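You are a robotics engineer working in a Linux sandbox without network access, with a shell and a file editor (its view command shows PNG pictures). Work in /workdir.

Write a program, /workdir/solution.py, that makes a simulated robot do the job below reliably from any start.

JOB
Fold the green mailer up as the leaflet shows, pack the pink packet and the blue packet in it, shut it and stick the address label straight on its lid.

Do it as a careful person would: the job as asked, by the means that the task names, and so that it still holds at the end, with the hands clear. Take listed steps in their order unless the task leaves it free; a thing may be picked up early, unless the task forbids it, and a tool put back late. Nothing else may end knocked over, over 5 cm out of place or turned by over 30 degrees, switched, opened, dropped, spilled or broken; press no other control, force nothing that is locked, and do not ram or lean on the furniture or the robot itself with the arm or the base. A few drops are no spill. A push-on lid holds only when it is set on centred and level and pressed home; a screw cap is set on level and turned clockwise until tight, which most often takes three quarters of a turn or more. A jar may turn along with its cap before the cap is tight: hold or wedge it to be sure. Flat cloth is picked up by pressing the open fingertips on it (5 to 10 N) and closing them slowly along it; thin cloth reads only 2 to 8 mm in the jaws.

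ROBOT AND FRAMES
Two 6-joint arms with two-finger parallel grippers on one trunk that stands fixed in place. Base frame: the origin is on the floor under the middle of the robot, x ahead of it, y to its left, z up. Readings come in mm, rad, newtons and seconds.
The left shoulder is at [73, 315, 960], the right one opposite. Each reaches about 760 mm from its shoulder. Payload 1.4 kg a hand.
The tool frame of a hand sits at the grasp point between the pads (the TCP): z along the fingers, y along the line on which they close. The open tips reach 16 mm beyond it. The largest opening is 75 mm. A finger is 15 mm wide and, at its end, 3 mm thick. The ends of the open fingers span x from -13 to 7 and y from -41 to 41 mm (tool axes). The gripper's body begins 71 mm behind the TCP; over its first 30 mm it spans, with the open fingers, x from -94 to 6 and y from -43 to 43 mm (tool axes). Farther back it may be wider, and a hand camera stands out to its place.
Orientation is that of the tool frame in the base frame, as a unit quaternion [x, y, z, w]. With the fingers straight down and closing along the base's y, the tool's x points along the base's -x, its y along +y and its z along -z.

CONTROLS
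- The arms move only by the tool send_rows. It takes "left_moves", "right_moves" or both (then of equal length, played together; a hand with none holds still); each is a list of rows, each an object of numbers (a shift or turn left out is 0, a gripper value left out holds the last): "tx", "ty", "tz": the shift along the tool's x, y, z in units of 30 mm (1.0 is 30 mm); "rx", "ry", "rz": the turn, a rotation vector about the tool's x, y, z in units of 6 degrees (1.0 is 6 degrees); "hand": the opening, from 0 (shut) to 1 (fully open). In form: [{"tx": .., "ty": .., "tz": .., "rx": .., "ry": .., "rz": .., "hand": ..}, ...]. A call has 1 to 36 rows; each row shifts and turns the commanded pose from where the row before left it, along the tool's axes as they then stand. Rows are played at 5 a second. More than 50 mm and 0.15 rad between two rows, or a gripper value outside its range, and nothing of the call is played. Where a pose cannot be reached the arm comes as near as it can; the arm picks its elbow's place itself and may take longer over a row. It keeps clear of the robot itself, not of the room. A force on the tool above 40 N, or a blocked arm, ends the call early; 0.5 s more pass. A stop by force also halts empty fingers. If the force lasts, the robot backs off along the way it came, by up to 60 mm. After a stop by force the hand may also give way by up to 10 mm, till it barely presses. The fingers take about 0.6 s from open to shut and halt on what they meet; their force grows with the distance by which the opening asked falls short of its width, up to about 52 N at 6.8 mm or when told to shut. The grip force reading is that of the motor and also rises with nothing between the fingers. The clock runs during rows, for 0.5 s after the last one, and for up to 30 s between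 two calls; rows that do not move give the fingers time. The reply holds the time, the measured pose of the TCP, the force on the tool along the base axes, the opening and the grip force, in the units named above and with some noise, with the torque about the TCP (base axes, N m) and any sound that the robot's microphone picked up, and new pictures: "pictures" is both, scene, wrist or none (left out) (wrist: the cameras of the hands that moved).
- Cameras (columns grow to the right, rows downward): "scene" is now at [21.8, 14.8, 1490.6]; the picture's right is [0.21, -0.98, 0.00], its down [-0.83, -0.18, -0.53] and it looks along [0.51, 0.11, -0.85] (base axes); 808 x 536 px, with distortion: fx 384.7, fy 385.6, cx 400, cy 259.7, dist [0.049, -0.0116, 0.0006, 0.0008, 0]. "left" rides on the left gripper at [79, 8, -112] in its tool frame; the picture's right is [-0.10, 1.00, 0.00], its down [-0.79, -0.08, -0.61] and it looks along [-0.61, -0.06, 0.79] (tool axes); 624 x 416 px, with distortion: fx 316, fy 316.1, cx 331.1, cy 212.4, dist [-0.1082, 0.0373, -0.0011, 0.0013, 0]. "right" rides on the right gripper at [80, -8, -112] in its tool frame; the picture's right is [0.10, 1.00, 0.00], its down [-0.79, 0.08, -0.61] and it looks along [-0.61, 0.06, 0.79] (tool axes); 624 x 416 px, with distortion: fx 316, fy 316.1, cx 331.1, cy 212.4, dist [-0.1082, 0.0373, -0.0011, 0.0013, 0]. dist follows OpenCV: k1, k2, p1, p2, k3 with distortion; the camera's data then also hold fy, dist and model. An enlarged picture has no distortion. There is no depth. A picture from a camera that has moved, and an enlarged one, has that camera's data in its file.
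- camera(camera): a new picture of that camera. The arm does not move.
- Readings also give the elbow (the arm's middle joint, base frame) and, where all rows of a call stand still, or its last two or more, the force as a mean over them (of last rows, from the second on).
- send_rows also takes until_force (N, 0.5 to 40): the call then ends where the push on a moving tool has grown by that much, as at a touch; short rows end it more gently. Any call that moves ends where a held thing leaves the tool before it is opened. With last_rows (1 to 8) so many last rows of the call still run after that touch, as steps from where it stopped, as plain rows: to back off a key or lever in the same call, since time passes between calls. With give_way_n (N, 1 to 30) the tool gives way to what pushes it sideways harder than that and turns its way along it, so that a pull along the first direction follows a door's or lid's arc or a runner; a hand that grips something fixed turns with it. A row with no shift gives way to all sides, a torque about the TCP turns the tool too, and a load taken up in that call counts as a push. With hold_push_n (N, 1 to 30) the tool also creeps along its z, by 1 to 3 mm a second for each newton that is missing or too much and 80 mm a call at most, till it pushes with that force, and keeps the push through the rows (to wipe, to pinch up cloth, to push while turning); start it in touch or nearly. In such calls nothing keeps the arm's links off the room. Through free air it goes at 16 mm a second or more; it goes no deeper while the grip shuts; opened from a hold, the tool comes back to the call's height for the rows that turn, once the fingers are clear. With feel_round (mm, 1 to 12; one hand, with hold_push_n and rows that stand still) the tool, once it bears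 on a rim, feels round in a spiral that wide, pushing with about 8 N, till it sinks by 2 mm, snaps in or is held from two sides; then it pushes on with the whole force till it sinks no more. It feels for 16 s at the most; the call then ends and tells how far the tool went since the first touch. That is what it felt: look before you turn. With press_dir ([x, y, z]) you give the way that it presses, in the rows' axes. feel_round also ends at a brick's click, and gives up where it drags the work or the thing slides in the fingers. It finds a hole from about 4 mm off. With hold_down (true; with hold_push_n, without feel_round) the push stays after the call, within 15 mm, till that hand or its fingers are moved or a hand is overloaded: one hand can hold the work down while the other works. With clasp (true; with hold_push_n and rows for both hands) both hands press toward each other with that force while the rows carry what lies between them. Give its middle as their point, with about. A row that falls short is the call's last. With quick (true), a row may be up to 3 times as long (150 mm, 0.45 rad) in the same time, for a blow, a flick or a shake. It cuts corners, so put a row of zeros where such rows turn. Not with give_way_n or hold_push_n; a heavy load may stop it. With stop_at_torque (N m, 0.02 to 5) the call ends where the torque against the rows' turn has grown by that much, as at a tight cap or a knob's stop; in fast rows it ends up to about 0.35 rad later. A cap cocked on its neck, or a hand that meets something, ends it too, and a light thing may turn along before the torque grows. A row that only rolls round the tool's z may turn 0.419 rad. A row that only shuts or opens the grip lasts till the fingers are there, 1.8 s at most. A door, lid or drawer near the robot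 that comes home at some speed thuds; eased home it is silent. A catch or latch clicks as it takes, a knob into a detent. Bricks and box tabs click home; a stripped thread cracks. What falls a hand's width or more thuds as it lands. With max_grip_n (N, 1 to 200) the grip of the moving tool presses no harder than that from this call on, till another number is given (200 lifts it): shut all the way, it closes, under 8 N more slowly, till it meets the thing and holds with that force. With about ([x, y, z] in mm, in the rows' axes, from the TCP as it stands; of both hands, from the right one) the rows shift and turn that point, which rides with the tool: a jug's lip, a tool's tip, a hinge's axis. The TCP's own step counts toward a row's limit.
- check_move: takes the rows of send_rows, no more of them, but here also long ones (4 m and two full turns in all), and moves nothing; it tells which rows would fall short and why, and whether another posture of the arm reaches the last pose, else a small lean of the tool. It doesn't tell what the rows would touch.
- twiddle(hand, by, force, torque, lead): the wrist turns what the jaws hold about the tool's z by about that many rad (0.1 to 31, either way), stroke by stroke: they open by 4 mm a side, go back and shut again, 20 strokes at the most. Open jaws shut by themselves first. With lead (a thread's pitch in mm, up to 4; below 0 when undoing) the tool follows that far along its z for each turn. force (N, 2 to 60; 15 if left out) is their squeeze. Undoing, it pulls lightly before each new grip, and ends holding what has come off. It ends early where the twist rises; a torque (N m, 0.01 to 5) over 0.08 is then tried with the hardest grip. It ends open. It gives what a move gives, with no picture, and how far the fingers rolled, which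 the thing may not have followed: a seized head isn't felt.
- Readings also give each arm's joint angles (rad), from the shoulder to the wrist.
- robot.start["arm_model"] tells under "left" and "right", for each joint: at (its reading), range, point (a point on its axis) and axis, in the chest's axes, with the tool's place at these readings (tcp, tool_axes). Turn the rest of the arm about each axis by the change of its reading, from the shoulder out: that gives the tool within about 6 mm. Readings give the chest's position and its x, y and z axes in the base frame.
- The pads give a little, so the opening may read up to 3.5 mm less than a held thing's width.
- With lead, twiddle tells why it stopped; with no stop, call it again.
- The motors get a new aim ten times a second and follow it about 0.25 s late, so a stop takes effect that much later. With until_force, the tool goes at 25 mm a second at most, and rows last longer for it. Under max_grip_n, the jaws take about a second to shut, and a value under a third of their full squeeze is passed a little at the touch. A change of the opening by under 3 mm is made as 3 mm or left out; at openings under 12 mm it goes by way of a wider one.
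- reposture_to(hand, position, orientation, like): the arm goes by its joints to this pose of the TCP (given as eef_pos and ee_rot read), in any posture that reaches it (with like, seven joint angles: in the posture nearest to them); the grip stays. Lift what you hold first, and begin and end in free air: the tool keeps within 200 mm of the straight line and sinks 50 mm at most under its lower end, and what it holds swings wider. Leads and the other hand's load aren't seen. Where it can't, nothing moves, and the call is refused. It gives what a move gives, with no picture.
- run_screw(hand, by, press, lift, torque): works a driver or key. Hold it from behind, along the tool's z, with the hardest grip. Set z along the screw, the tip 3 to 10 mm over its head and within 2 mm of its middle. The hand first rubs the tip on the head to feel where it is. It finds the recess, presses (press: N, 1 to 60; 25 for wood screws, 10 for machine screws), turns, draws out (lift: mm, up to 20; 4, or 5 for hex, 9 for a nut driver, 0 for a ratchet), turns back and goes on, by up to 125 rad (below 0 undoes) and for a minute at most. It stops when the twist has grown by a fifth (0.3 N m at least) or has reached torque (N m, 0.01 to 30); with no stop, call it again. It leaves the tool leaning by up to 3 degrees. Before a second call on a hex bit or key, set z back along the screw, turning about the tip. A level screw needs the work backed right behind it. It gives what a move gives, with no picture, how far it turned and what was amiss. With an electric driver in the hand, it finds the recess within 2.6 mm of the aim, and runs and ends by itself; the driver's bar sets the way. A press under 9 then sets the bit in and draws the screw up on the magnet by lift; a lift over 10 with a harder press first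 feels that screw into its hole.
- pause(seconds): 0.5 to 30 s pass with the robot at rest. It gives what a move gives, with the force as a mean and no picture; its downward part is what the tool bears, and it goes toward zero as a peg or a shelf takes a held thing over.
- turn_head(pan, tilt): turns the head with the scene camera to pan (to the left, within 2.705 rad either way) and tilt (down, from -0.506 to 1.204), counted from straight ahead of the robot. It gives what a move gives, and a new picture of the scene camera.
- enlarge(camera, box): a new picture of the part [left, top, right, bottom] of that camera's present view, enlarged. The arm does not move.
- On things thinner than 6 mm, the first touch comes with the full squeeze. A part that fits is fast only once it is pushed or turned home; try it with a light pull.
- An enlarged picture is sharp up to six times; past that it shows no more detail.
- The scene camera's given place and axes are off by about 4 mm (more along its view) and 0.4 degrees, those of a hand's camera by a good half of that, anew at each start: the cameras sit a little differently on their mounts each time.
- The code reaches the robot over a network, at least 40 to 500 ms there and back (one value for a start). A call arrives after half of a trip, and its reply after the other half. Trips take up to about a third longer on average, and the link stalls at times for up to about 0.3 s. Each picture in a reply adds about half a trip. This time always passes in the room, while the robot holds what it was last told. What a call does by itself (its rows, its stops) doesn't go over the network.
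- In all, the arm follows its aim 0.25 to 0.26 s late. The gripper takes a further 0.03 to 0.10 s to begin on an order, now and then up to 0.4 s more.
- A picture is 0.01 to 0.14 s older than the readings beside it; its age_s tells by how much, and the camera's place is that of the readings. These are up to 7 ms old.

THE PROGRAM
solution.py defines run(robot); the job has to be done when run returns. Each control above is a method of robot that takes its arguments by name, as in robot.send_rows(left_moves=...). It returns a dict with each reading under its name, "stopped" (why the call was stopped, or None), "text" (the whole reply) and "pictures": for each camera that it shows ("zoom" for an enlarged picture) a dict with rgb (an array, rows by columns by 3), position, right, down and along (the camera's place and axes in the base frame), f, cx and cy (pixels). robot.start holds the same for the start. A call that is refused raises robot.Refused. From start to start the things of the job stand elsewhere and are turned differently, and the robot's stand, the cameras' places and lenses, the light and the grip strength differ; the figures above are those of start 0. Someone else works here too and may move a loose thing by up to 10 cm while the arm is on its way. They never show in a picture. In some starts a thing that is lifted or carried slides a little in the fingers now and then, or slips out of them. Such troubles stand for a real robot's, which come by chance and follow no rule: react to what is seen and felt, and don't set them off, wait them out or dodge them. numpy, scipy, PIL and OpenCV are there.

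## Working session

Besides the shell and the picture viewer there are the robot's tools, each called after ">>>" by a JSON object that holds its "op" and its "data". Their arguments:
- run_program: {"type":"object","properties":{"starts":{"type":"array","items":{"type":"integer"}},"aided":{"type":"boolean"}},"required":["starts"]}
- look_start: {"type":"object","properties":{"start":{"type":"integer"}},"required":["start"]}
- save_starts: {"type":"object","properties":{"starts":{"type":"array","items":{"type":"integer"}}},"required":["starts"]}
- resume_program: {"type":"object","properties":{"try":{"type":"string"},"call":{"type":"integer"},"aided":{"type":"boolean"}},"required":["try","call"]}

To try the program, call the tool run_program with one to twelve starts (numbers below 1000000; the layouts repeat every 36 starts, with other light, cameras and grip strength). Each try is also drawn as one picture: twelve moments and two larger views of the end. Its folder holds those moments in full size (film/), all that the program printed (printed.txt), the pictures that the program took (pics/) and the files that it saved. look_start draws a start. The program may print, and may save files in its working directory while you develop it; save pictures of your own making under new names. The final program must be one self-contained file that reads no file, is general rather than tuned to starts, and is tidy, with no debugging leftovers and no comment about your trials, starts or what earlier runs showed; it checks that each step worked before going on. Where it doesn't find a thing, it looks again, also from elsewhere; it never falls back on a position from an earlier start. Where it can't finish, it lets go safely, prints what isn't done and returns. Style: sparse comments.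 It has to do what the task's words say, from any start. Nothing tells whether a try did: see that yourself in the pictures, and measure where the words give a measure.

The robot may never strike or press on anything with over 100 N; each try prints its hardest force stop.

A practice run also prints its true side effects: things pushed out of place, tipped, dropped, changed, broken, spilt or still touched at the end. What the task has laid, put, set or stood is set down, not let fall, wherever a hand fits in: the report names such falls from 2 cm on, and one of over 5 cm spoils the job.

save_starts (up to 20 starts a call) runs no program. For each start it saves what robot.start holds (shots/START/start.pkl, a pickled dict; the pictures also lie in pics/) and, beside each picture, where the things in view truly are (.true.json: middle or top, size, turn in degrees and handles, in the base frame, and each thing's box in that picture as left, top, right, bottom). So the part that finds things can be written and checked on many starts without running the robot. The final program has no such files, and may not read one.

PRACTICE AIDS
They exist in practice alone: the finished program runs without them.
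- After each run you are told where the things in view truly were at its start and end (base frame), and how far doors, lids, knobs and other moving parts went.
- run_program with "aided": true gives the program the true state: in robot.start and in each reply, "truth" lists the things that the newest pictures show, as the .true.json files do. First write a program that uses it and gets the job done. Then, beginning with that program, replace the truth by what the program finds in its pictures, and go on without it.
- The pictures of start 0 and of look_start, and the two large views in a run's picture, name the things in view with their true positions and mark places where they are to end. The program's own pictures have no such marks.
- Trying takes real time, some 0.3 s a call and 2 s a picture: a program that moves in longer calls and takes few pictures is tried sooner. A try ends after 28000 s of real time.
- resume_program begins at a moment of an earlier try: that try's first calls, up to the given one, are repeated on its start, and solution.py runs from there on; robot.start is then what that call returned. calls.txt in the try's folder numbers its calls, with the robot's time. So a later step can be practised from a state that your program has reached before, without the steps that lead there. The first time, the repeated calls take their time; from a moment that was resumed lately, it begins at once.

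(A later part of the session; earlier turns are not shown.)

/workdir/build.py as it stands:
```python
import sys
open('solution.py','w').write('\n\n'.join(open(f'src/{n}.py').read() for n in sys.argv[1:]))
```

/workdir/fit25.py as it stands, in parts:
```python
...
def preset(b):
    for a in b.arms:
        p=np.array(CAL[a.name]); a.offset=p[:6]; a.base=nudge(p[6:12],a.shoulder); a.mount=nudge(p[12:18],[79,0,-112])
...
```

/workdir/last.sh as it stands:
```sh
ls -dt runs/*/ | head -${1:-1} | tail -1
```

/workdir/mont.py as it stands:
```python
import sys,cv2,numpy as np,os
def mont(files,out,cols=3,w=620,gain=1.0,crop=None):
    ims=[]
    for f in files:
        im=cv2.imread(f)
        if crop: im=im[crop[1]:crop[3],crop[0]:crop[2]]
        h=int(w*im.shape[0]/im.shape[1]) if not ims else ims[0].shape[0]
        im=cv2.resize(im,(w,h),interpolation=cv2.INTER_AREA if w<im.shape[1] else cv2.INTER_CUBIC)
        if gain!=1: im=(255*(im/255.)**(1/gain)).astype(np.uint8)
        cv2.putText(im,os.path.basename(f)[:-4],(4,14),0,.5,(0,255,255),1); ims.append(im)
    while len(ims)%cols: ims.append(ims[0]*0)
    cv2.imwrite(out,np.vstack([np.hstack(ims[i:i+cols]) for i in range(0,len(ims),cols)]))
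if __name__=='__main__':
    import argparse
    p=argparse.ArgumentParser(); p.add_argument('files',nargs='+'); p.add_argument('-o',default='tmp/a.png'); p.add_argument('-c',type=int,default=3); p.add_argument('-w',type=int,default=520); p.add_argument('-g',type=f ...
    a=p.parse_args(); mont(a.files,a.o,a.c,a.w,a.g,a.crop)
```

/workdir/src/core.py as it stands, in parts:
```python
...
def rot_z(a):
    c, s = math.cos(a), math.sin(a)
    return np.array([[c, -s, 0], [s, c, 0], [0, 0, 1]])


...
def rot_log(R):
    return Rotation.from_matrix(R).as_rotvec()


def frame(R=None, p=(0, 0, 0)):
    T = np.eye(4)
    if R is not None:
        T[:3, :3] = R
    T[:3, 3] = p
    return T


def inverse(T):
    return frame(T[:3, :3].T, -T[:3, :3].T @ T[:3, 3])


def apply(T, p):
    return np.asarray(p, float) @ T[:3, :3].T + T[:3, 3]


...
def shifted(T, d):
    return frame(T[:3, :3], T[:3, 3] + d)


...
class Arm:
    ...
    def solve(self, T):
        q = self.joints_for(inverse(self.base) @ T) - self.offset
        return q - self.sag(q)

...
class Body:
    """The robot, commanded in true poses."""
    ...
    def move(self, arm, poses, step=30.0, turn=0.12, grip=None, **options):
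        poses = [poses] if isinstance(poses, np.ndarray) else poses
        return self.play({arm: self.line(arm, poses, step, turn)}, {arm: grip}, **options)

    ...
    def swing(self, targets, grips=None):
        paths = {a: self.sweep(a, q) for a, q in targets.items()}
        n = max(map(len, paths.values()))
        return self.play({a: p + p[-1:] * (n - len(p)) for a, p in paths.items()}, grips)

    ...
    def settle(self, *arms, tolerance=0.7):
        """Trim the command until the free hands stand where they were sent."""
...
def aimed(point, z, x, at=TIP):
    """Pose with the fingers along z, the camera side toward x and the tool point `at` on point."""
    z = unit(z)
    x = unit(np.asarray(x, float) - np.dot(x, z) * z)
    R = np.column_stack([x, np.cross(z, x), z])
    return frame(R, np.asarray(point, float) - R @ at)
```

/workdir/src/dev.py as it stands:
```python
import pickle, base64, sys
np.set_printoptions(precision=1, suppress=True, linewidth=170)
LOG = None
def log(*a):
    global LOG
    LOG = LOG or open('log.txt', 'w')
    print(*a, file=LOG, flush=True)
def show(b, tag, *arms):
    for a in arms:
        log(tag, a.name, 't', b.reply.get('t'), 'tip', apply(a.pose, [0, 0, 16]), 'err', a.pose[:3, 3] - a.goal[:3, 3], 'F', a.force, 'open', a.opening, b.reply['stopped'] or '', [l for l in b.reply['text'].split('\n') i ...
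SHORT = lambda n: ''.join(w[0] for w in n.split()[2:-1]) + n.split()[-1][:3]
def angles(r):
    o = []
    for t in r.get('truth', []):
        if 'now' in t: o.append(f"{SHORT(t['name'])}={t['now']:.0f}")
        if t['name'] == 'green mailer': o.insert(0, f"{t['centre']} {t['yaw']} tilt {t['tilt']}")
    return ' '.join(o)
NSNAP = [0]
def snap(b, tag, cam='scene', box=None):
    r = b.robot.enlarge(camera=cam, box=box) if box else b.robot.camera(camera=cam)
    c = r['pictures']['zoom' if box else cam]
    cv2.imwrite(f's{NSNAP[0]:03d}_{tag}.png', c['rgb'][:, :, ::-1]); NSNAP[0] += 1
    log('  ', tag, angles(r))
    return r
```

>>> {"op": "run_program", "data": {"starts": [25], "aided": true}}

```text
start 25: the program ran to its end; ended at 41 s after 31 calls; force stops 0; side effects: order box is still touched; picture: runs/009_start25/film.png
truly, at the start (base frame, mm): green mailer middle [390.0, -9.0, 742.0], turned -90.0 degrees; pink packet middle [367.0, 291.0, 749.0], turned -114.0 degrees; green mailer inside top [394.0, -9.0, 743.0], turned -90.0 degrees; blue packet middle [596.0, 221.0, 749.0], turned 99.0 degrees; address label middle [543.0, -362.0, 815.0], turned -86.0 degrees; green mailer right front ear middle [301.0, -120.0, 742.0], turned to -0.0 degrees (shut 90.0, open 0.0); green mailer right outer wall middle [390.0, -129.0, 742.0], turned to 0.0 degrees (shut 90.0, open 0.0); green mailer right wall top middle [390.0, -163.0, 742.0], turned to -0.0 degrees (shut 90.0, open 0.0); green mailer right inner wall middle [390.0, -198.0, 742.0], turned to -0.0 degrees (shut 90.0, open 0.0); green mailer front wall middle [300.0, -9.0, 742.0], turned to -0.0 degrees (shut 90.0, open 0.0); green mailer left front ear middle [301.0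, 102.0, 742.0], turned to 0.0 degrees (shut 90.0, open 0.0); green mailer right back ear middle [479.0, -120.0, 742.0], turned to -0.0 degrees (shut 90.0, open 0.0); green mailer left wall top middle [390.0, 146.0, 742.0], turned to -0.0 degrees (shut 90.0, open 0.0); green mailer left outer wall middle [390.0, 111.0, 742.0], turned to 0.0 degrees (shut 90.0, open 0.0); green mailer left inner wall middle [390.0, 181.0, 742.0], turned to -0.0 degrees (shut 90.0, open 0.0); green mailer back wall middle [481.0, -8.0, 742.0], turned to -0.1 degrees (shut 90.0, open 0.0)
truly, at the end (base frame, mm): green mailer middle [390.0, -11.0, 741.0], turned -90.0 degrees; pink packet middle [367.0, 291.0, 749.0], turned -114.0 degrees; green mailer inside top [394.0, -11.0, 743.0], turned -90.0 degrees; blue packet middle [596.0, 221.0, 749.0], turned 99.0 degrees; address label middle [543.0, -362.0, 815.0], turned -86.0 degrees; green mailer left outer wall middle [390.0, 109.0, 742.0], turned to 0.0 degrees (shut 90.0, open 0.0); green mailer left wall top middle [390.0, 144.0, 742.0], turned to -0.0 degrees (shut 90.0, open 0.0); green mailer left back ear middle [479.0, 101.0, 742.0], turned to 0.0 degrees (shut 90.0, open 0.0); green mailer left front ear middle [301.0, 100.0, 742.0], turned to 0.0 degrees (shut 90.0, open 0.0); green mailer back wall middle [481.0, -10.0, 741.0], turned to -0.0 degrees (shut 90.0, open 0.0); green mailer front wall middle [300.0, -11.0, 742.0], turned to 0.0 degrees (shut 90.0, open 0.0); green mailer left inner wall middle [390.0, 179.0, 742.0], turned to -0.0 degrees (shut 90.0, open 0.0); green mailer right outer wall middle [391.0, -131.0, 742.0], turned to 0.0 degrees (shut 90.0, open 0.0); green mailer left lid wing middle [570.0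, 90.0, 742.0], turned to 0.0 degrees (shut 90.0, open 0.0); green mailer right inner wall middle [391.0, -200.0, 742.0], turned to -0.0 degrees (shut 90.0, open 0.0); green mailer lid middle [570.0, -10.0, 741.0], turned to -0.0 degrees (shut 90.0, open 0.0)
truly, parts that move: green mailer right front ear turns from 90 (shut) to 0 (open) degrees: -0 at the start, -0 to -0 on the way, 0 at the end; green mailer right outer wall turns from 90 (shut) to 0 (open) degrees: 0 at the start, 0 to 0 on the way, 0 at the end; green mailer right wall top turns from 90 (shut) to 0 (open) degrees: -0 at the start, -0 to -0 on the way, -0 at the end; green mailer right inner wall turns from 90 (shut) to 0 (open) degrees: -0 at the start, -0 to -0 on the way, -0 at the end; green mailer front wall turns from 90 (shut) to 0 (open) degrees: -0 at the start, -0 to -0 on the way, 0 at the end; green mailer left front ear turns from 90 (shut) to 0 (open) degrees: 0 at the start, 0 to 0 on the way, 0 at the end; green mailer right back ear turns from 90 (shut) to 0 (open) degrees: -0 at the start, -0 to -0 on the way, 0 at the end; green mailer left wall top turns from 90 (shut) to 0 (open) degrees: -0 at the start, -0 to -0 on the way, -0 at the end
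```

```bash
cd /workdir; d=$(sh last.sh); echo $d; cat $d/log.txt | cut -c1-200; python3 mont.py $d/s00[0246789]* $d/s01[01]* -w 500
```

```text
runs/009_start25/
hold left t 5.1 tip [389.5  43.1 742.1] err [-1.3 -2.1 14.2] F [-2.3  3.2  6.9] open 0.0  
down right t 9.9 tip [ 393.  -237.4  739.8] err [ 1.9 -0.9  0.9] F [-2.4  1.1  2.2] open 0.0  
in right t 11.8 tip [ 395.7 -230.6  740.5] err [ 4.5 -9.   1.1] F [ 0.1 -5.4  1.1] open 0.0  
in left t 11.8 tip [389.7  43.  741.8] err [-1.1 -2.2 13.8] F [-2.4  2.1  6.9] open 0.0  
   in [390.0, -10.0, 741.0] -90.0 tilt 0 riwal=-0 lowal=0 rwtop=-0 lwtop=-0 lbear=0 lfear=0 bwal=-0 fwal=0 rowal=0 liwal=-0 rbear=0
a2 right t 13.0 tip [ 394.4 -229.5  742.5] err [ 3.2 -8.3 -2.1] F [ 0.7 -3.8 -1.5] open 0.0  
   a2 [390.0, -10.0, 741.0] -90.0 tilt 0 riwal=-0 lowal=0 rwtop=-0 lwtop=-0 lbear=0 lfear=0 bwal=-0 rowal=0 fwal=0 liwal=-0 rbear=0
a4 right t 14.3 tip [ 393.4 -222.3  747.7] err [ 2.4 -1.5 -1.4] F [ 1.7 -0.9 -2.4] open 0.0  
   a4 [390.0, -10.0, 741.0] -90.0 tilt 0 riwal=-0 lowal=0 rwtop=-0 lwtop=-0 lbear=0 rowal=0 lfear=0 bwal=-0 fwal=0 liwal=-0 rbear=0
a8 right t 15.8 tip [ 393.1 -221.6  756.3] err [ 2.  -1.6 -1.4] F [ 1.4 -1.2 -1.9] open 0.0  
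   a8 [390.0, -10.0, 741.0] -90.0 tilt 0 riwal=-0 lowal=0 rwtop=-0 lwtop=-0 lbear=0 lfear=0 rowal=0 bwal=-0 fwal=0 liwal=-0 rbear=0
a14 right t 17.5 tip [ 393.5 -218.6  769.2] err [ 2.5 -1.2 -1.5] F [ 1.2 -1.  -0.5] open 0.0  
   a14 [390.0, -10.0, 741.0] -90.0 tilt 0 riwal=-0 lowal=0 rwtop=-0 lwtop=-0 lbear=0 lfear=0 rowal=0 bwal=-0 fwal=0 liwal=-0 rbear=0
a22 right t 19.4 tip [ 393.9 -213.7  786.1] err [ 2.9 -1.7 -1. ] F [ 0.4 -0.5 -1.5] open 0.0  
   a22 [390.0, -10.0, 741.0] -90.0 tilt 0 lowal=0 riwal=-0 rwtop=-0 lwtop=-0 lbear=0 lfear=0 rowal=0 bwal=-0 fwal=0 liwal=-0 rbear=0
a35 right t 21.8 tip [ 394.5 -200.5  811.7] err [ 3.4 -2.1 -0.4] F [ 1.9 -1.1 -0.8] open 0.0  
   a35 [390.0, -10.0, 741.0] -90.0 tilt 0 lowal=0 riwal=-0 rwtop=-0 lwtop=-0 lbear=0 lfear=0 bwal=-0 fwal=0 rowal=0 liwal=-0 rbear=0
   hc [390.0, -10.0, 741.0] -90.0 tilt 0 lowal=0 riwal=-0 rwtop=-0 lwtop=-0 lbear=0 lfear=0 bwal=-0 fwal=0 rowal=0 liwal=-0 rbear=0
a60 right t 24.9 tip [ 394.  -153.4  841.2] err [3.  0.1 1.1] F [ 2.7 -0.1 -0.7] open 0.0  
   a60 [390.0, -10.0, 741.0] -90.0 tilt 0 lowal=0 lwtop=-0 lbear=0 lfear=0 bwal=0 rwtop=-0 fwal=0 rowal=0 riwal=-0 liwal=-0 rbear=0
a90 right t 28.0 tip [392.3 -96.4 855.6] err [ 1.3 -0.4  0.1] F [ 0.3 -0.5 -1. ] open 0.0  
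   a90 [390.0, -10.0, 741.0] -90.0 tilt 0 lowal=0 lwtop=-0 lbear=0 lfear=0 bwal=0 fwal=0 rowal=0 liwal=-0 rwtop=-0 rbear=0 rfear=0
   free [390.0, -11.0, 741.0] -90.0 tilt 0 lowal=0 lwtop=-0 lbear=0 lfear=0 bwal=-0 fwal=0 liwal=-0 rowal=0 llwin=0 riwal=-0 lid=0
   free2 [390.0, -11.0, 741.0] -90.0 tilt 0 lowal=0 lwtop=-0 lbear=0 lfear=0 bwal=-0 fwal=0 liwal=-0 rowal=0 llwin=0 riwal=-0 lid=-0
```

View /workdir/tmp/a.png

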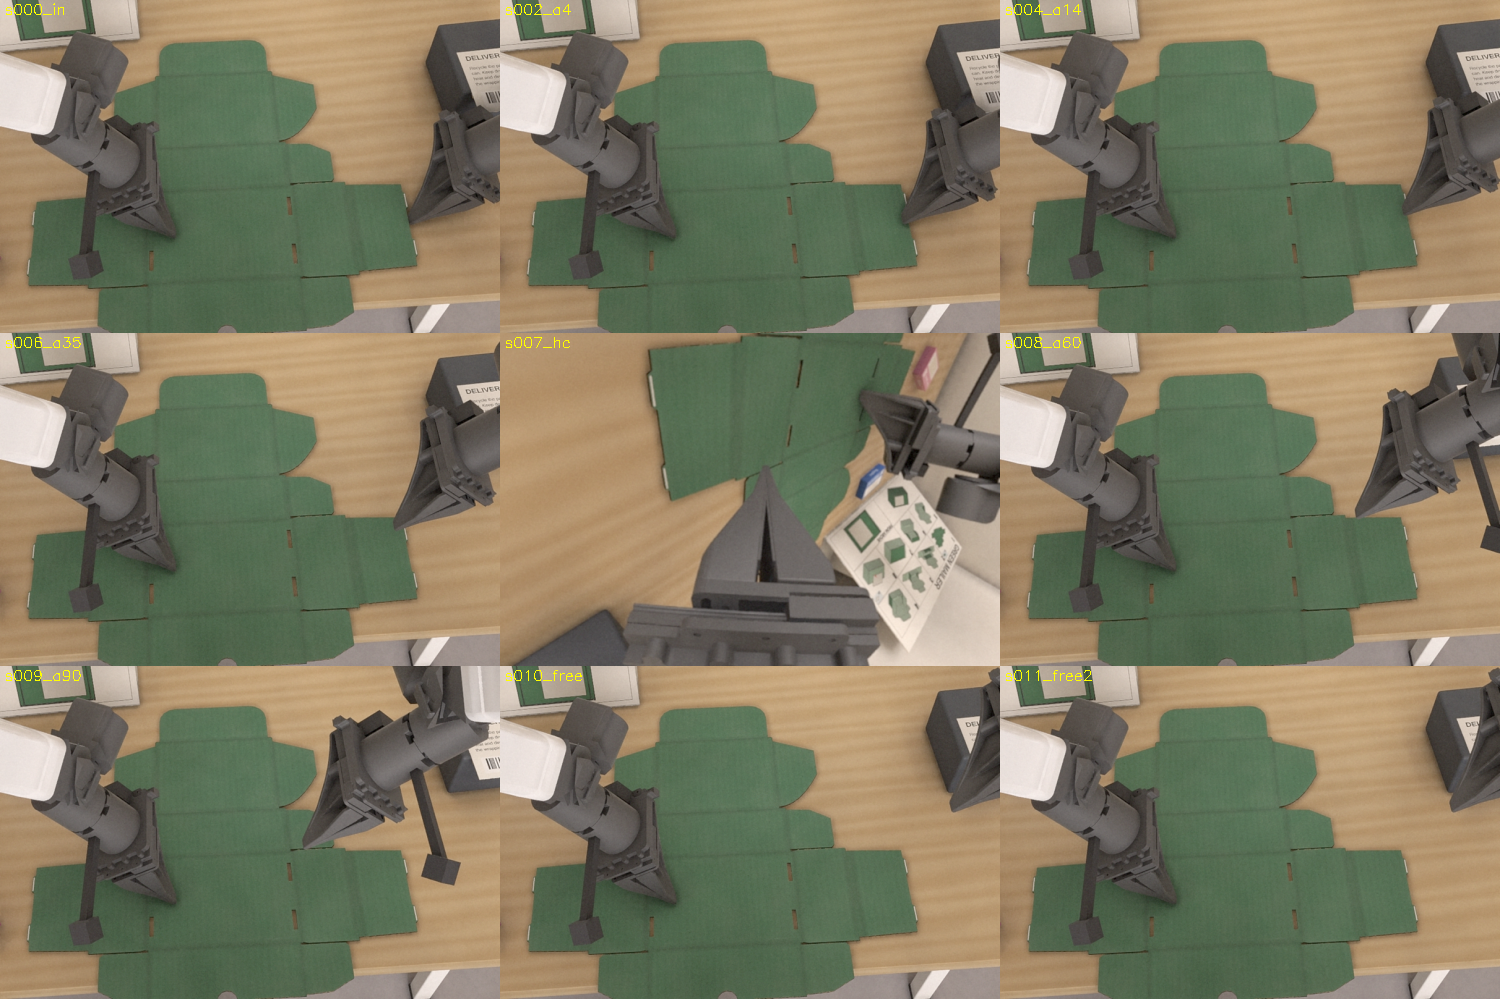

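```bash
cd /workdir; cat > src/e3.py <<'E'
PARK=np.array([-.3,-.1,1.8,1.4,1.57,0])
sin=lambda d:math.sin(math.radians(d)); cos=lambda d:math.cos(math.radians(d))
def run(robot):
    b=Body(robot); preset(b); L,R=b.arms
    B=frame(rot_z(-math.pi/2),[390,-8.6,740])
    Z=[400,220,540,313]
    H=B@aimed([-55,0,3],[sin(30),0,-cos(30)],[0,-1,0])
    E=lambda u,w,t=45:B@aimed([u,0,w],[-sin(t),0,-cos(t)],[0,-1,0],[1,-26,14.5])
    b.swing({L:L.solve(shifted(H,[0,0,80])),R:R.solve(E(235,60))},{L:0,R:50/75})
    b.move(L,shifted(H,[0,0,5])); b.settle(L); b.move(L,shifted(H,[0,0,-20]),step=5); show(b,'hold',L)
    for t in (10,25,40,55):
        b.move(R,E(232,30,t)); b.move(R,E(232,8,t)); b.settle(R); b.move(R,E(232,-2,t),step=3)
        b.move(R,E(212,-1,t),step=3); show(b,f'in{t}',R); log(apply(inverse(B)@R.pose,[1,-26,14.5])); snap(b,f'in{t}',box=Z)
        b.move(R,E(212,8,t),step=1); log(apply(inverse(B)@R.pose,[1,-26,14.5]),R.force); snap(b,f'up{t}',box=Z)
        b.move(R,E(210,20,t),step=2); log(apply(inverse(B)@R.pose,[1,-26,14.5]),R.force); snap(b,f'upp{t}',box=Z)
        b.move(R,E(232,20,t))
E
python3 build.py core dev cal25 e3
```

```text
(no output)
```

>>> {"op": "run_program", "data": {"starts": [25], "aided": true}}

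```text
start 25: the program ran to its end; ended at 65 s after 58 calls; force stops 0; side effects: order box is still touched; picture: runs/010_start25/film.png
truly, at the start (base frame, mm): green mailer middle [390.0, -9.0, 742.0], turned -90.0 degrees; pink packet middle [367.0, 291.0, 749.0], turned -114.0 degrees; green mailer inside top [394.0, -9.0, 743.0], turned -90.0 degrees; blue packet middle [596.0, 221.0, 749.0], turned 99.0 degrees; address label middle [543.0, -362.0, 815.0], turned -86.0 degrees; green mailer right front ear middle [301.0, -120.0, 742.0], turned to -0.0 degrees (shut 90.0, open 0.0); green mailer right outer wall middle [390.0, -129.0, 742.0], turned to 0.0 degrees (shut 90.0, open 0.0); green mailer right wall top middle [390.0, -163.0, 742.0], turned to -0.0 degrees (shut 90.0, open 0.0); green mailer right inner wall middle [390.0, -198.0, 742.0], turned to -0.0 degrees (shut 90.0, open 0.0); green mailer front wall middle [300.0, -9.0, 742.0], turned to -0.0 degrees (shut 90.0, open 0.0); green mailer left front ear middle [301.0, 102.0, 742.0], turned to 0.0 degrees (shut 90.0, open 0.0); green mailer right back ear middle [479.0, -120.0, 742.0], turned to -0.0 degrees (shut 90.0, open 0.0); green mailer left wall top middle [390.0, 146.0, 742.0], turned to -0.0 degrees (shut 90.0, open 0.0); green mailer left outer wall middle [390.0, 111.0, 742.0], turned to 0.0 degrees (shut 90.0, open 0.0); green mailer left inner wall middle [390.0, 181.0, 742.0], turned to -0.0 degrees (shut 90.0, open 0.0); green mailer back wall middle [481.0, -8.0, 742.0], turned to -0.1 degrees (shut 90.0, open 0.0)
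truly, at the end (base frame, mm): green mailer middle [391.0, -13.0, 741.0], turned -90.0 degrees; pink packet middle [367.0, 291.0, 749.0], turned -114.0 degrees; green mailer inside top [395.0, -13.0, 743.0], turned -90.0 degrees; blue packet middle [596.0, 221.0, 749.0], turned 99.0 degrees; address label middle [543.0, -362.0, 815.0], turned -86.0 degrees; green mailer left outer wall middle [391.0, 107.0, 742.0], turned to 0.0 degrees (shut 90.0, open 0.0); green mailer right inner wall middle [392.0, -202.0, 743.0], turned to 1.2 degrees (shut 90.0, open 0.0); green mailer right wall top middle [392.0, -167.0, 742.0], turned to 1.1 degrees (shut 90.0, open 0.0); green mailer left wall top middle [391.0, 142.0, 742.0], turned to -0.0 degrees (shut 90.0, open 0.0); green mailer left back ear middle [481.0, 99.0, 742.0], turned to 0.0 degrees (shut 90.0, open 0.0); green mailer left front ear middle [302.0, 99.0, 742.0], turned to 0.0 degrees (shut 90.0, open 0.0); green mailer back wall middle [482.0, -12.0, 741.0], turned to 0.0 degrees (shut 90.0, open 0.0); green mailer front wall middle [301.0, -13.0, 742.0], turned to 0.0 degrees (shut 90.0, open 0.0); green mailer right outer wall middle [392.0, -133.0, 742.0], turned to 0.2 degrees (shut 90.0, open 0.0); green mailer left inner wall middle [391.0, 177.0, 742.0], turned to -0.0 degrees (shut 90.0, open 0.0); green mailer right front ear middle [302.0, -124.0, 742.0], turned to 0.0 degrees (shut 90.0, open 0.0)
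truly, parts that move: green mailer right front ear turns from 90 (shut) to 0 (open) degrees: -0 at the start, -0 to -0 on the way, 0 at the end; green mailer right outer wall turns from 90 (shut) to 0 (open) degrees: 0 at the start, 0 to 7.2 on the way, 0.2 at the end; green mailer right wall top turns from 90 (shut) to 0 (open) degrees: -0 at the start, -0 to 3.9 on the way, 1.1 at the end; green mailer right inner wall turns from 90 (shut) to 0 (open) degrees: -0 at the start, -0 to 3.4 on the way, 1.2 at the end; green mailer front wall turns from 90 (shut) to 0 (open) degrees: -0 at the start, -0 to -0 on the way, 0 at the end; green mailer left front ear turns from 90 (shut) to 0 (open) degrees: 0 at the start, 0 to 0 on the way, 0 at the end; green mailer right back ear turns from 90 (shut) to 0 (open) degrees: -0 at the start, -0 to -0 on the way, 0 at the end; green mailer left wall top turns from 90 (shut) to 0 (open) degrees: -0 at the start, -0 to -0 on the way, -0 at the end
```

```bash
cd /workdir; d=$(sh last.sh); echo $d; cat $d/log.txt | cut -c1-160; python3 mont.py $d/s00[0235689]* $d/s011* -w 400 -c 4
```

```text
runs/010_start25/
hold left t 7.8 tip [389.9  42.5 741.3] err [-0.8 -2.6 19.3] F [-3.   4.6 10.2] open 0.0  
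in10 right t 16.6 tip [ 394.8 -205.3  743.1] err [  3.7 -10.    1.1] F [-2.2 -2.2  0.9] open 50.1  
[222.6   3.9   0.9]
   in10 [391.0, -11.0, 741.0] -90.0 tilt 0 riwal=-0 rwtop=-0 lowal=0 rowal=0 lwtop=-0 lbear=0 lfear=0 bwal=0 fwal=0 rbear=0 liwal=-0
[222.    4.6   8.3] [ 1.  -2.3 -1.6]
   up10 [391.0, -11.0, 741.0] -90.0 tilt 0 riwal=0 rwtop=1 lowal=0 rowal=2 lwtop=-0 lbear=0 lfear=0 bwal=0 fwal=0 rbear=0 liwal=-0
[221.    3.7  20.4] [-0.1 -2.2 -0.7]
   upp10 [391.0, -11.0, 741.0] -90.0 tilt 0 riwal=3 rwtop=3 lowal=0 rowal=5 lwtop=-0 lbear=0 lfear=0 bwal=0 fwal=0 rbear=0 liwal=-0
in25 right t 30.8 tip [ 390.3 -206.8  750.1] err [-0.6 -9.9  1.7] F [ 1.  -4.9  4. ] open 50.1  
[222.6  -1.2   1.3]
   in25 [391.0, -12.0, 741.0] -90.0 tilt 0 riwal=1 rwtop=1 lowal=0 rowal=-0 lwtop=-0 lbear=0 lfear=0 bwal=0 fwal=0 liwal=-0 rfear=0
[223.1  -1.4   5.8] [ 1.4 -3.2 -3. ]
   up25 [391.0, -12.0, 741.0] -90.0 tilt 0 riwal=1 rwtop=1 lowal=0 rowal=2 lwtop=-0 lbear=0 lfear=0 bwal=0 fwal=0 liwal=-0 rfear=0
[221.7  -1.5  17.3] [ 0.  -2.  -1.8]
   upp25 [391.0, -12.0, 741.0] -90.0 tilt 0 riwal=2 rwtop=3 lowal=0 rowal=5 lwtop=-0 lbear=0 lfear=0 bwal=0 fwal=0 liwal=-0 rfear=0
in40 right t 45.0 tip [ 397.2 -207.3  756.6] err [ 6.  -7.4  2.2] F [ 1.7 -3.   1.2] open 50.1  
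[219.8   5.9   1.4]
   in40 [391.0, -12.0, 741.0] -90.0 tilt 0 riwal=1 rwtop=1 lowal=0 rowal=2 lwtop=-0 lbear=0 lfear=0 bwal=0 fwal=0 liwal=-0 rbear=0
[217.8   2.4   5.6] [ 1.2 -0.7 -0.9]
   up40 [391.0, -12.0, 741.0] -90.0 tilt 0 riwal=2 rwtop=2 lowal=0 rowal=4 lwtop=-0 lbear=0 lfear=0 bwal=-0 fwal=0 liwal=-0 rbear=0
[216.2   2.6  17.1] [ 0.1 -1.  -1.1]
   upp40 [391.0, -12.0, 741.0] -90.0 tilt 0 riwal=3 rwtop=4 lowal=0 rowal=7 lwtop=-0 lbear=0 lfear=0 bwal=-0 fwal=0 liwal=-0 rbear=0
in55 right t 59.2 tip [ 389.2 -215.6  762.2] err [ -2. -11.   3.] F [ 0.2 -5.7  2. ] open 50.1  
[223.5  -2.5   2.1]
   in55 [391.0, -12.0, 741.0] -90.0 tilt 0 riwal=1 lowal=0 rwtop=1 lwtop=-0 rowal=-0 lbear=0 lfear=0 bwal=-0 fwal=0 liwal=-0 rfear=0
[224.2  -2.5   4.1] [ 1.3 -5.6 -1.9]
   up55 [391.0, -12.0, 741.0] -90.0 tilt 0 riwal=1 lowal=0 rwtop=1 lwtop=-0 rowal=1 lbear=0 lfear=0 bwal=-0 fwal=0 liwal=-0 rfear=0
[210.8  -7.   17.6] [ 1.  -0.5 -2. ]
   upp55 [391.0, -12.0, 741.0] -90.0 tilt 0 riwal=1 lowal=0 rwtop=1 lwtop=-0 rowal=0 lbear=0 lfear=0 bwal=-0 fwal=0 liwal=-0 rfear=0
```

View /workdir/tmp/a.png

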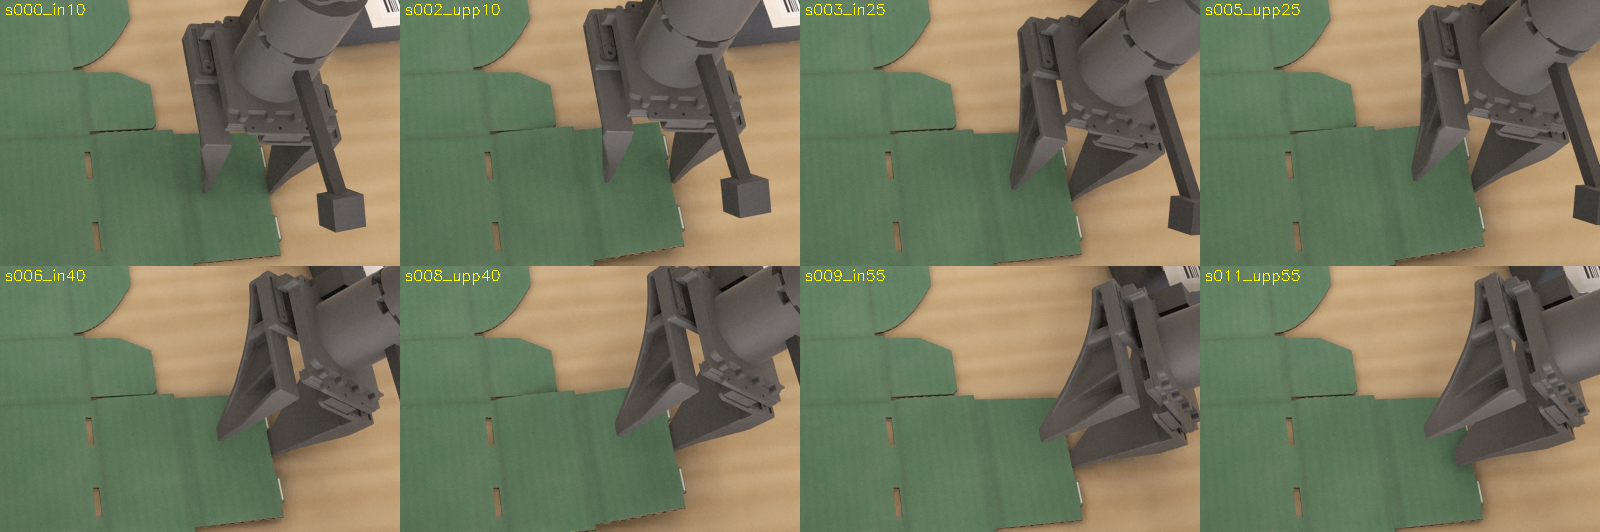

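```bash
cd /workdir
cat > src/e3.py <<'E'
PARK=np.array([-.3,-.1,1.8,1.4,1.57,0])
sin=lambda d:math.sin(math.radians(d)); cos=lambda d:math.cos(math.radians(d))
def run(robot):
    b=Body(robot); preset(b); L,R=b.arms
    B=frame(rot_z(-math.pi/2),[390,-8.6,740])
    Z=[300,200,500,333]
    H=B@aimed([-65,30,3],[sin(35),0,-cos(35)],[0,-1,0])
    E=lambda v,w,t=20:B@aimed([55,v,w],[0,sin(t),-cos(t)],[1,0,0],[1,-21,14.5])
    A=lambda a,r=55:E(-59-r*cos(a),1.5+r*sin(a))
    b.swing({L:L.solve(shifted(H,[0,0,80])),R:R.solve(E(-135,60))},{L:0,R:40/75})
    b.move(L,shifted(H,[0,0,5])); b.settle(L); b.move(L,shifted(H,[0,0,-20]),step=5); show(b,'hold',L)
    b.move(R,E(-135,8)); b.settle(R); b.move(R,E(-135,-2),step=3)
    b.move(R,A(-2),step=3); snap(b,'in',box=Z)
    b.move(R,A(15),step=1.5); snap(b,'up',box=Z)
    last=15
    for top,back in((45,10),(90,20),(120,30),(150,40),(170,40),(170,40)):
        b.move(R,[A(a) for a in np.arange(last,top+1,5)],step=10); show(b,f'top{top}',R,L); snap(b,f'top{top}',box=Z)
        b.move(R,[A(a) for a in np.arange(top,back-1,-10)],step=20); snap(b,f'back{top}',box=Z); last=back
    robot.pause(seconds=20); snap(b,'wait',box=Z)
    b.move(R,[A(a) for a in np.arange(last,171,5)],step=10); robot.pause(seconds=20); snap(b,'dwell',box=Z)
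    b.move(R,[A(a) for a in np.arange(170,39,-10)],step=20); snap(b,'back',box=Z)
    robot.pause(seconds=30); snap(b,'wait',box=Z)
E
python3 build.py core dev cal25 e3
```

```text
(no output)
```

>>> {"op": "run_program", "data": {"starts": [25], "aided": true}}

```text
start 25: the program ran to its end; ended at 149 s after 48 calls; force stops 0; side effects: order box is still touched; picture: runs/011_start25/film.png
truly, at the start (base frame, mm): green mailer middle [390.0, -9.0, 742.0], turned -90.0 degrees; pink packet middle [367.0, 291.0, 749.0], turned -114.0 degrees; green mailer inside top [394.0, -9.0, 743.0], turned -90.0 degrees; blue packet middle [596.0, 221.0, 749.0], turned 99.0 degrees; address label middle [543.0, -362.0, 815.0], turned -86.0 degrees; green mailer right front ear middle [301.0, -120.0, 742.0], turned to -0.0 degrees (shut 90.0, open 0.0); green mailer right outer wall middle [390.0, -129.0, 742.0], turned to 0.0 degrees (shut 90.0, open 0.0); green mailer right wall top middle [390.0, -163.0, 742.0], turned to -0.0 degrees (shut 90.0, open 0.0); green mailer right inner wall middle [390.0, -198.0, 742.0], turned to -0.0 degrees (shut 90.0, open 0.0); green mailer front wall middle [300.0, -9.0, 742.0], turned to -0.0 degrees (shut 90.0, open 0.0); green mailer left front ear middle [301.0, 102.0, 742.0], turned to 0.0 degrees (shut 90.0, open 0.0); green mailer right back ear middle [479.0, -120.0, 742.0], turned to -0.0 degrees (shut 90.0, open 0.0); green mailer left wall top middle [390.0, 146.0, 742.0], turned to -0.0 degrees (shut 90.0, open 0.0); green mailer left outer wall middle [390.0, 111.0, 742.0], turned to 0.0 degrees (shut 90.0, open 0.0); green mailer left inner wall middle [390.0, 181.0, 742.0], turned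 to -0.0 degrees (shut 90.0, open 0.0); green mailer back wall middle [481.0, -8.0, 742.0], turned to -0.1 degrees (shut 90.0, open 0.0)
truly, at the end (base frame, mm): green mailer middle [391.0, -12.0, 741.0], turned -90.0 degrees; pink packet middle [367.0, 291.0, 749.0], turned -114.0 degrees; green mailer inside top [395.0, -12.0, 743.0], turned -90.0 degrees; blue packet middle [596.0, 221.0, 749.0], turned 99.0 degrees; address label middle [543.0, -362.0, 815.0], turned -86.0 degrees; green mailer left outer wall middle [391.0, 108.0, 742.0], turned to 0.0 degrees (shut 90.0, open 0.0); green mailer left back ear middle [480.0, 99.0, 742.0], turned to 0.0 degrees (shut 90.0, open 0.0); green mailer right front ear middle [302.0, -123.0, 742.0], turned to -0.0 degrees (shut 90.0, open 0.0); green mailer left wall top middle [391.0, 143.0, 742.0], turned to -0.0 degrees (shut 90.0, open 0.0); green mailer front wall middle [301.0, -12.0, 742.0], turned to 0.0 degrees (shut 90.0, open 0.0); green mailer back wall middle [482.0, -12.0, 741.0], turned to 0.0 degrees (shut 90.0, open 0.0); green mailer left inner wall middle [391.0, 177.0, 742.0], turned to -0.0 degrees (shut 90.0, open 0.0); green mailer left front ear middle [302.0, 99.0, 742.0], turned to -0.0 degrees (shut 90.0, open 0.0); green mailer right outer wall middle [391.0, -132.0, 742.0], turned to 0.0 degrees (shut 90.0, open 0.0); green mailer left lid wing middle [571.0, 89.0, 742.0], turned to 0.0 degrees (shut 90.0, open 0.0); green mailer right wall top middle [391.0, -167.0, 742.0], turned to -0.0 degrees (shut 90.0, open 0.0)
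truly, parts that move: green mailer right front ear turns from 90 (shut) to 0 (open) degrees: -0 at the start, -0 to -0 on the way, -0 at the end; green mailer right outer wall turns from 90 (shut) to 0 (open) degrees: 0 at the start, 0 to 0 on the way, 0 at the end; green mailer right wall top turns from 90 (shut) to 0 (open) degrees: -0 at the start, -0 to -0 on the way, -0 at the end; green mailer right inner wall turns from 90 (shut) to 0 (open) degrees: -0 at the start, -0 to -0 on the way, -0 at the end; green mailer front wall turns from 90 (shut) to 0 (open) degrees: -0 at the start, -0 to -0 on the way, 0 at the end; green mailer left front ear turns from 90 (shut) to 0 (open) degrees: 0 at the start, 0 to 0 on the way, -0 at the end; green mailer right back ear turns from 90 (shut) to 0 (open) degrees: -0 at the start, -0 to -0 on the way, 0 at the end; green mailer left wall top turns from 90 (shut) to 0 (open) degrees: -0 at the start, -0 to -0 on the way, -0 at the end
```

```bash
cd /workdir; d=$(sh last.sh); echo $d; cat $d/log.txt | sed -E 's/ (r|l)(iwal|owal|wtop|bear|lwin)=[-0-9]+//g' | cut -c1-160; python3 mont.py $d/s00[14589]* $d/s01[013]* -w 400 -c 4
```

```text
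runs/011_start25/
hold left t 8.7 tip [420.8  51.9 741.3] err [ 0.1 -3.1 19.1] F [-3.4  3.4  7.6] open 0.0  
   in [391.0, -11.0, 741.0] -90.0 tilt 0 rfear=0 fwal=0 bwal=0 lfear=0
   up [391.0, -11.0, 741.0] -90.0 tilt 0 rfear=0 fwal=0 bwal=0 lfear=0
top45 right t 21.4 tip [280.3 -82.1 779.8] err [  8.2 -18.3   8.2] F [-0.3  1.1 -1.9] open 40.0  
top45 left t 21.4 tip [420.7  51.6 741.5] err [-0.1 -3.4 19.3] F [-2.2  2.8  7.2] open 0.0  
   top45 [391.0, -11.0, 741.0] -90.0 tilt 0 rfear=0 fwal=0 bwal=0 lfear=0
   back45 [391.0, -11.0, 741.0] -90.0 tilt 0 rfear=0 fwal=0 bwal=0 lfear=0
top90 right t 27.3 tip [317.4 -91.  793.1] err [  6.5 -27.3   5.5] F [-0.8 -1.8 -0.1] open 40.0  
top90 left t 27.3 tip [421.1  51.5 741.5] err [ 0.3 -3.5 19.3] F [-2.2  3.1  7.2] open 0.0  
   top90 [391.0, -11.0, 741.0] -90.0 tilt 0 rfear=0 bwal=0 fwal=0 lfear=0
   back90 [391.0, -11.0, 741.0] -90.0 tilt 0 rfear=0 fwal=0 bwal=0 lfear=0
top120 right t 34.8 tip [342.8 -97.3 783.8] err [  4.4 -33.6   3.5] F [-1.8 -2.6  0.2] open 40.0  
top120 left t 34.8 tip [421.   51.2 741.7] err [ 0.2 -3.7 19.5] F [-4.3  2.7  5.6] open 0.0  
   top120 [391.0, -11.0, 741.0] -90.0 tilt 0 rfear=0 bwal=0 fwal=0 lfear=0
   back120 [391.0, -11.0, 741.0] -90.0 tilt 0 rfear=0 fwal=0 bwal=0 lfear=0
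top150 right t 43.6 tip [ 360.5 -100.3  762.5] err [  2.  -36.6   2.4] F [-1.3 -2.   1. ] open 40.0  
top150 left t 43.6 tip [421.4  51.1 741.8] err [ 0.6 -3.8 19.6] F [-2.4  2.1  6.9] open 0.0  
   top150 [391.0, -11.0, 741.0] -90.0 tilt 0 rfear=0 bwal=0 fwal=0 lfear=0
   back150 [391.0, -11.0, 741.0] -90.0 tilt 0 rfear=0 fwal=0 bwal=0 lfear=0
top170 right t 53.1 tip [ 364.7 -100.8  748. ] err [ -0.2 -37.    5.9] F [-2.9 -1.3  4.1] open 40.0  
top170 left t 53.1 tip [421.4  51.1 741.8] err [ 0.6 -3.8 19.6] F [-3.5  2.2  6.8] open 0.0  
   top170 [391.0, -11.0, 741.0] -90.0 tilt 0 rfear=0 bwal=-0 fwal=0
   back170 [391.0, -11.0, 741.0] -90.0 tilt 0 rfear=0 fwal=0 bwal=0 lfear=0
top170 right t 63.1 tip [365.3 -99.9 747.8] err [  0.3 -36.1   5.6] F [-2.7 -0.5  4.6] open 40.0  
top170 left t 63.1 tip [421.3  51.  741.9] err [ 0.5 -4.  19.7] F [-3.   2.3  7.1] open 0.0  
   top170 [391.0, -11.0, 741.0] -90.0 tilt 0 rfear=0 bwal=-0 fwal=0
   back170 [391.0, -12.0, 741.0] -90.0 tilt 0 rfear=0 fwal=0 bwal=0 lfear=0
   wait [391.0, -12.0, 741.0] -90.0 tilt 0 rfear=-0 fwal=0 bwal=0 lfear=-0
   dwell [391.0, -12.0, 741.0] -90.0 tilt 0 rfear=0 bwal=-0 fwal=0
   back [391.0, -12.0, 741.0] -90.0 tilt 0 rfear=0 fwal=0 bwal=0 lfear=-0
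   wait [391.0, -12.0, 741.0] -90.0 tilt 0 rfear=-0 fwal=0 bwal=0 lfear=-0
```

View /workdir/tmp/a.png

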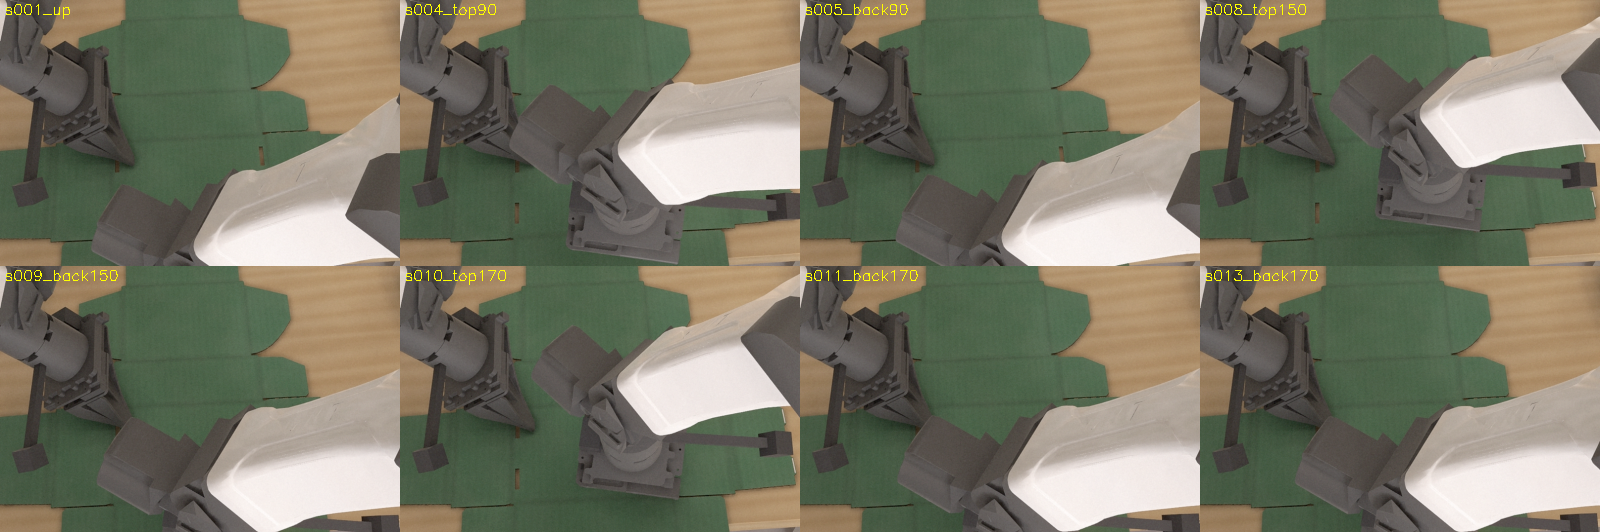

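```bash
cd /workdir; cat >> src/dev.py <<'E'
_take = Body.take
def take(self, reply):
    odd = [l for l in reply['text'].split('\n') if not l.startswith(('t:', 'left_', 'right_', 'chest', 'head pan', 'taken')) and 'joints allow' not in l and 'times;' not in l]
    if odd: log('!!', reply.get('t'), ' | '.join(odd)[:400])
    return _take(self, reply)
Body.take = take
E
python3 - <<'E'
s=open('src/e3.py').read()
s=s[:s.index("    last=15")]
s=s.replace("b.move(R,E(-135,8)); b.settle(R); b.move(R,E(-135,-2),step=3)","dbg=lambda t:log(t,R.read[:3,3]-R.sent[:3,3],np.degrees(rot_log(R.read[:3,:3]@R.sent[:3,:3].T)),np.round(R.q*100),np.round(R.aim*100),R.force)\n    dbg('a'); b.move(R,E(-135,8)); dbg('b'); b.settle(R); dbg('c'); b.move(R,E(-135,-2),step=3); dbg('d')")
open('src/e4.py','w').write(s)
E
python3 build.py core dev cal25 e4
```

```text
(no output)
```

>>> {"op": "run_program", "data": {"starts": [25], "aided": true}}

```text
start 25: the program ran to its end; ended at 19 s after 15 calls; force stops 0; side effects: order box is still touched; picture: runs/012_start25/film.png
truly, at the start (base frame, mm): green mailer middle [390.0, -9.0, 742.0], turned -90.0 degrees; pink packet middle [367.0, 291.0, 749.0], turned -114.0 degrees; green mailer inside top [394.0, -9.0, 743.0], turned -90.0 degrees; blue packet middle [596.0, 221.0, 749.0], turned 99.0 degrees; address label middle [543.0, -362.0, 815.0], turned -86.0 degrees; green mailer right front ear middle [301.0, -120.0, 742.0], turned to -0.0 degrees (shut 90.0, open 0.0); green mailer right outer wall middle [390.0, -129.0, 742.0], turned to 0.0 degrees (shut 90.0, open 0.0); green mailer right wall top middle [390.0, -163.0, 742.0], turned to -0.0 degrees (shut 90.0, open 0.0); green mailer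 right inner wall middle [390.0, -198.0, 742.0], turned to -0.0 degrees (shut 90.0, open 0.0); green mailer front wall middle [300.0, -9.0, 742.0], turned to -0.0 degrees (shut 90.0, open 0.0); green mailer left front ear middle [301.0, 102.0, 742.0], turned to 0.0 degrees (shut 90.0, open 0.0); green mailer right back ear middle [479.0, -120.0, 742.0], turned to -0.0 degrees (shut 90.0, open 0.0); green mailer left wall top middle [390.0, 146.0, 742.0], turned to -0.0 degrees (shut 90.0, open 0.0); green mailer left outer wall middle [390.0, 111.0, 742.0], turned to 0.0 degrees (shut 90.0, open 0.0); green mailer left inner wall middle [390.0, 181.0, 742.0], turned to -0.0 degrees (shut 90.0, open 0.0); green mailer back wall middle [481.0, -8.0, 742.0], turned to -0.1 degrees (shut 90.0, open 0.0)
truly, at the end (base frame, mm): green mailer middle [391.0, -12.0, 741.0], turned -90.0 degrees; pink packet middle [367.0, 291.0, 749.0], turned -114.0 degrees; green mailer inside top [395.0, -12.0, 743.0], turned -90.0 degrees; blue packet middle [596.0, 221.0, 749.0], turned 99.0 degrees; address label middle [543.0, -362.0, 815.0], turned -86.0 degrees; green mailer left outer wall middle [391.0, 108.0, 742.0], turned to 0.0 degrees (shut 90.0, open 0.0); green mailer right front ear middle [302.0, -123.0, 742.0], turned to 0.0 degrees (shut 90.0, open 0.0); green mailer left back ear middle [480.0, 100.0, 742.0], turned to 0.0 degrees (shut 90.0, open 0.0); green mailer front wall middle [301.0, -12.0, 742.0], turned to 0.0 degrees (shut 90.0, open 0.0); green mailer left wall top middle [391.0, 143.0, 742.0], turned to -0.0 degrees (shut 90.0, open 0.0); green mailer back wall middle [482.0, -12.0, 742.0], turned to 0.0 degrees (shut 90.0, open 0.0); green mailer left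 inner wall middle [391.0, 177.0, 742.0], turned to -0.0 degrees (shut 90.0, open 0.0); green mailer left front ear middle [302.0, 99.0, 742.0], turned to 0.0 degrees (shut 90.0, open 0.0); green mailer right outer wall middle [391.0, -132.0, 742.0], turned to 0.0 degrees (shut 90.0, open 0.0); green mailer left lid wing middle [571.0, 89.0, 742.0], turned to 0.0 degrees (shut 90.0, open 0.0); green mailer right wall top middle [391.0, -167.0, 742.0], turned to -0.0 degrees (shut 90.0, open 0.0)
truly, parts that move: green mailer right front ear turns from 90 (shut) to 0 (open) degrees: -0 at the start, -0 to -0 on the way, 0 at the end; green mailer right outer wall turns from 90 (shut) to 0 (open) degrees: 0 at the start, 0 to 0 on the way, 0 at the end; green mailer right wall top turns from 90 (shut) to 0 (open) degrees: -0 at the start, -0 to -0 on the way, -0 at the end; green mailer right inner wall turns from 90 (shut) to 0 (open) degrees: -0 at the start, -0 to -0 on the way, -0 at the end; green mailer front wall turns from 90 (shut) to 0 (open) degrees: -0 at the start, -0 to -0 on the way, 0 at the end; green mailer left front ear turns from 90 (shut) to 0 (open) degrees: 0 at the start, 0 to 0 on the way, 0 at the end; green mailer right back ear turns from 90 (shut) to 0 (open) degrees: -0 at the start, -0 to -0 on the way, -0 at the end; green mailer left wall top turns from 90 (shut) to 0 (open) degrees: -0 at the start, -0 to -0 on the way, -0 at the end
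```

```bash
cd /workdir; d=$(sh last.sh); cat $d/log.txt | cut -c1-420
```

```text
!! 3.2 right hand out of reach, approached as far as the arm can: row 13 (row 13: the arm would meet the robot's body; short by 5.0 mm and 0.052 rad)
hold left t 8.6 tip [422.1  50.9 741.7] err [ 1.3 -3.9 19.3] F [-3.3  2.   7.6] open 0.0  
a [19.5 -6.8 19.7] [  2.6   3.8 -14.8] [111.  31. 212.  55. 180. -26.] [122.  32. 221.  41. 184. -41.] [ 1.4 -0.3  1.1]
b [17.2 -1.6 21.9] [  2.6   3.7 -14.1] [113.  45. 217.  35. 180. -25.] [123.  48. 226.  20. 184. -41.] [-0.2 -0.9  0.9]
c [14.1 -1.5 21.1] [  2.5   4.  -14.7] [116.  47. 219.  34. 182. -26.] [123.  48. 226.  20. 184. -41.] [0.3 0.  0.7]
d [14. -0. 24.] [  2.7   3.8 -14.7] [116.  50. 220.  31. 182. -26.] [123.  52. 226.  16. 184. -41.] [-0.8 -1.   0.9]
   in [391.0, -12.0, 741.0] -90.0 tilt 0 lowal=0 rfear=0 lbear=0 fwal=0 lwtop=-0 bwal=0 liwal=-0 lfear=0 rowal=0 llwin=0 rwtop=-0
   up [391.0, -12.0, 741.0] -90.0 tilt 0 lowal=0 rfear=0 lbear=0 fwal=0 lwtop=-0 bwal=0 liwal=-0 lfear=0 rowal=0 llwin=0 rwtop=-0
```

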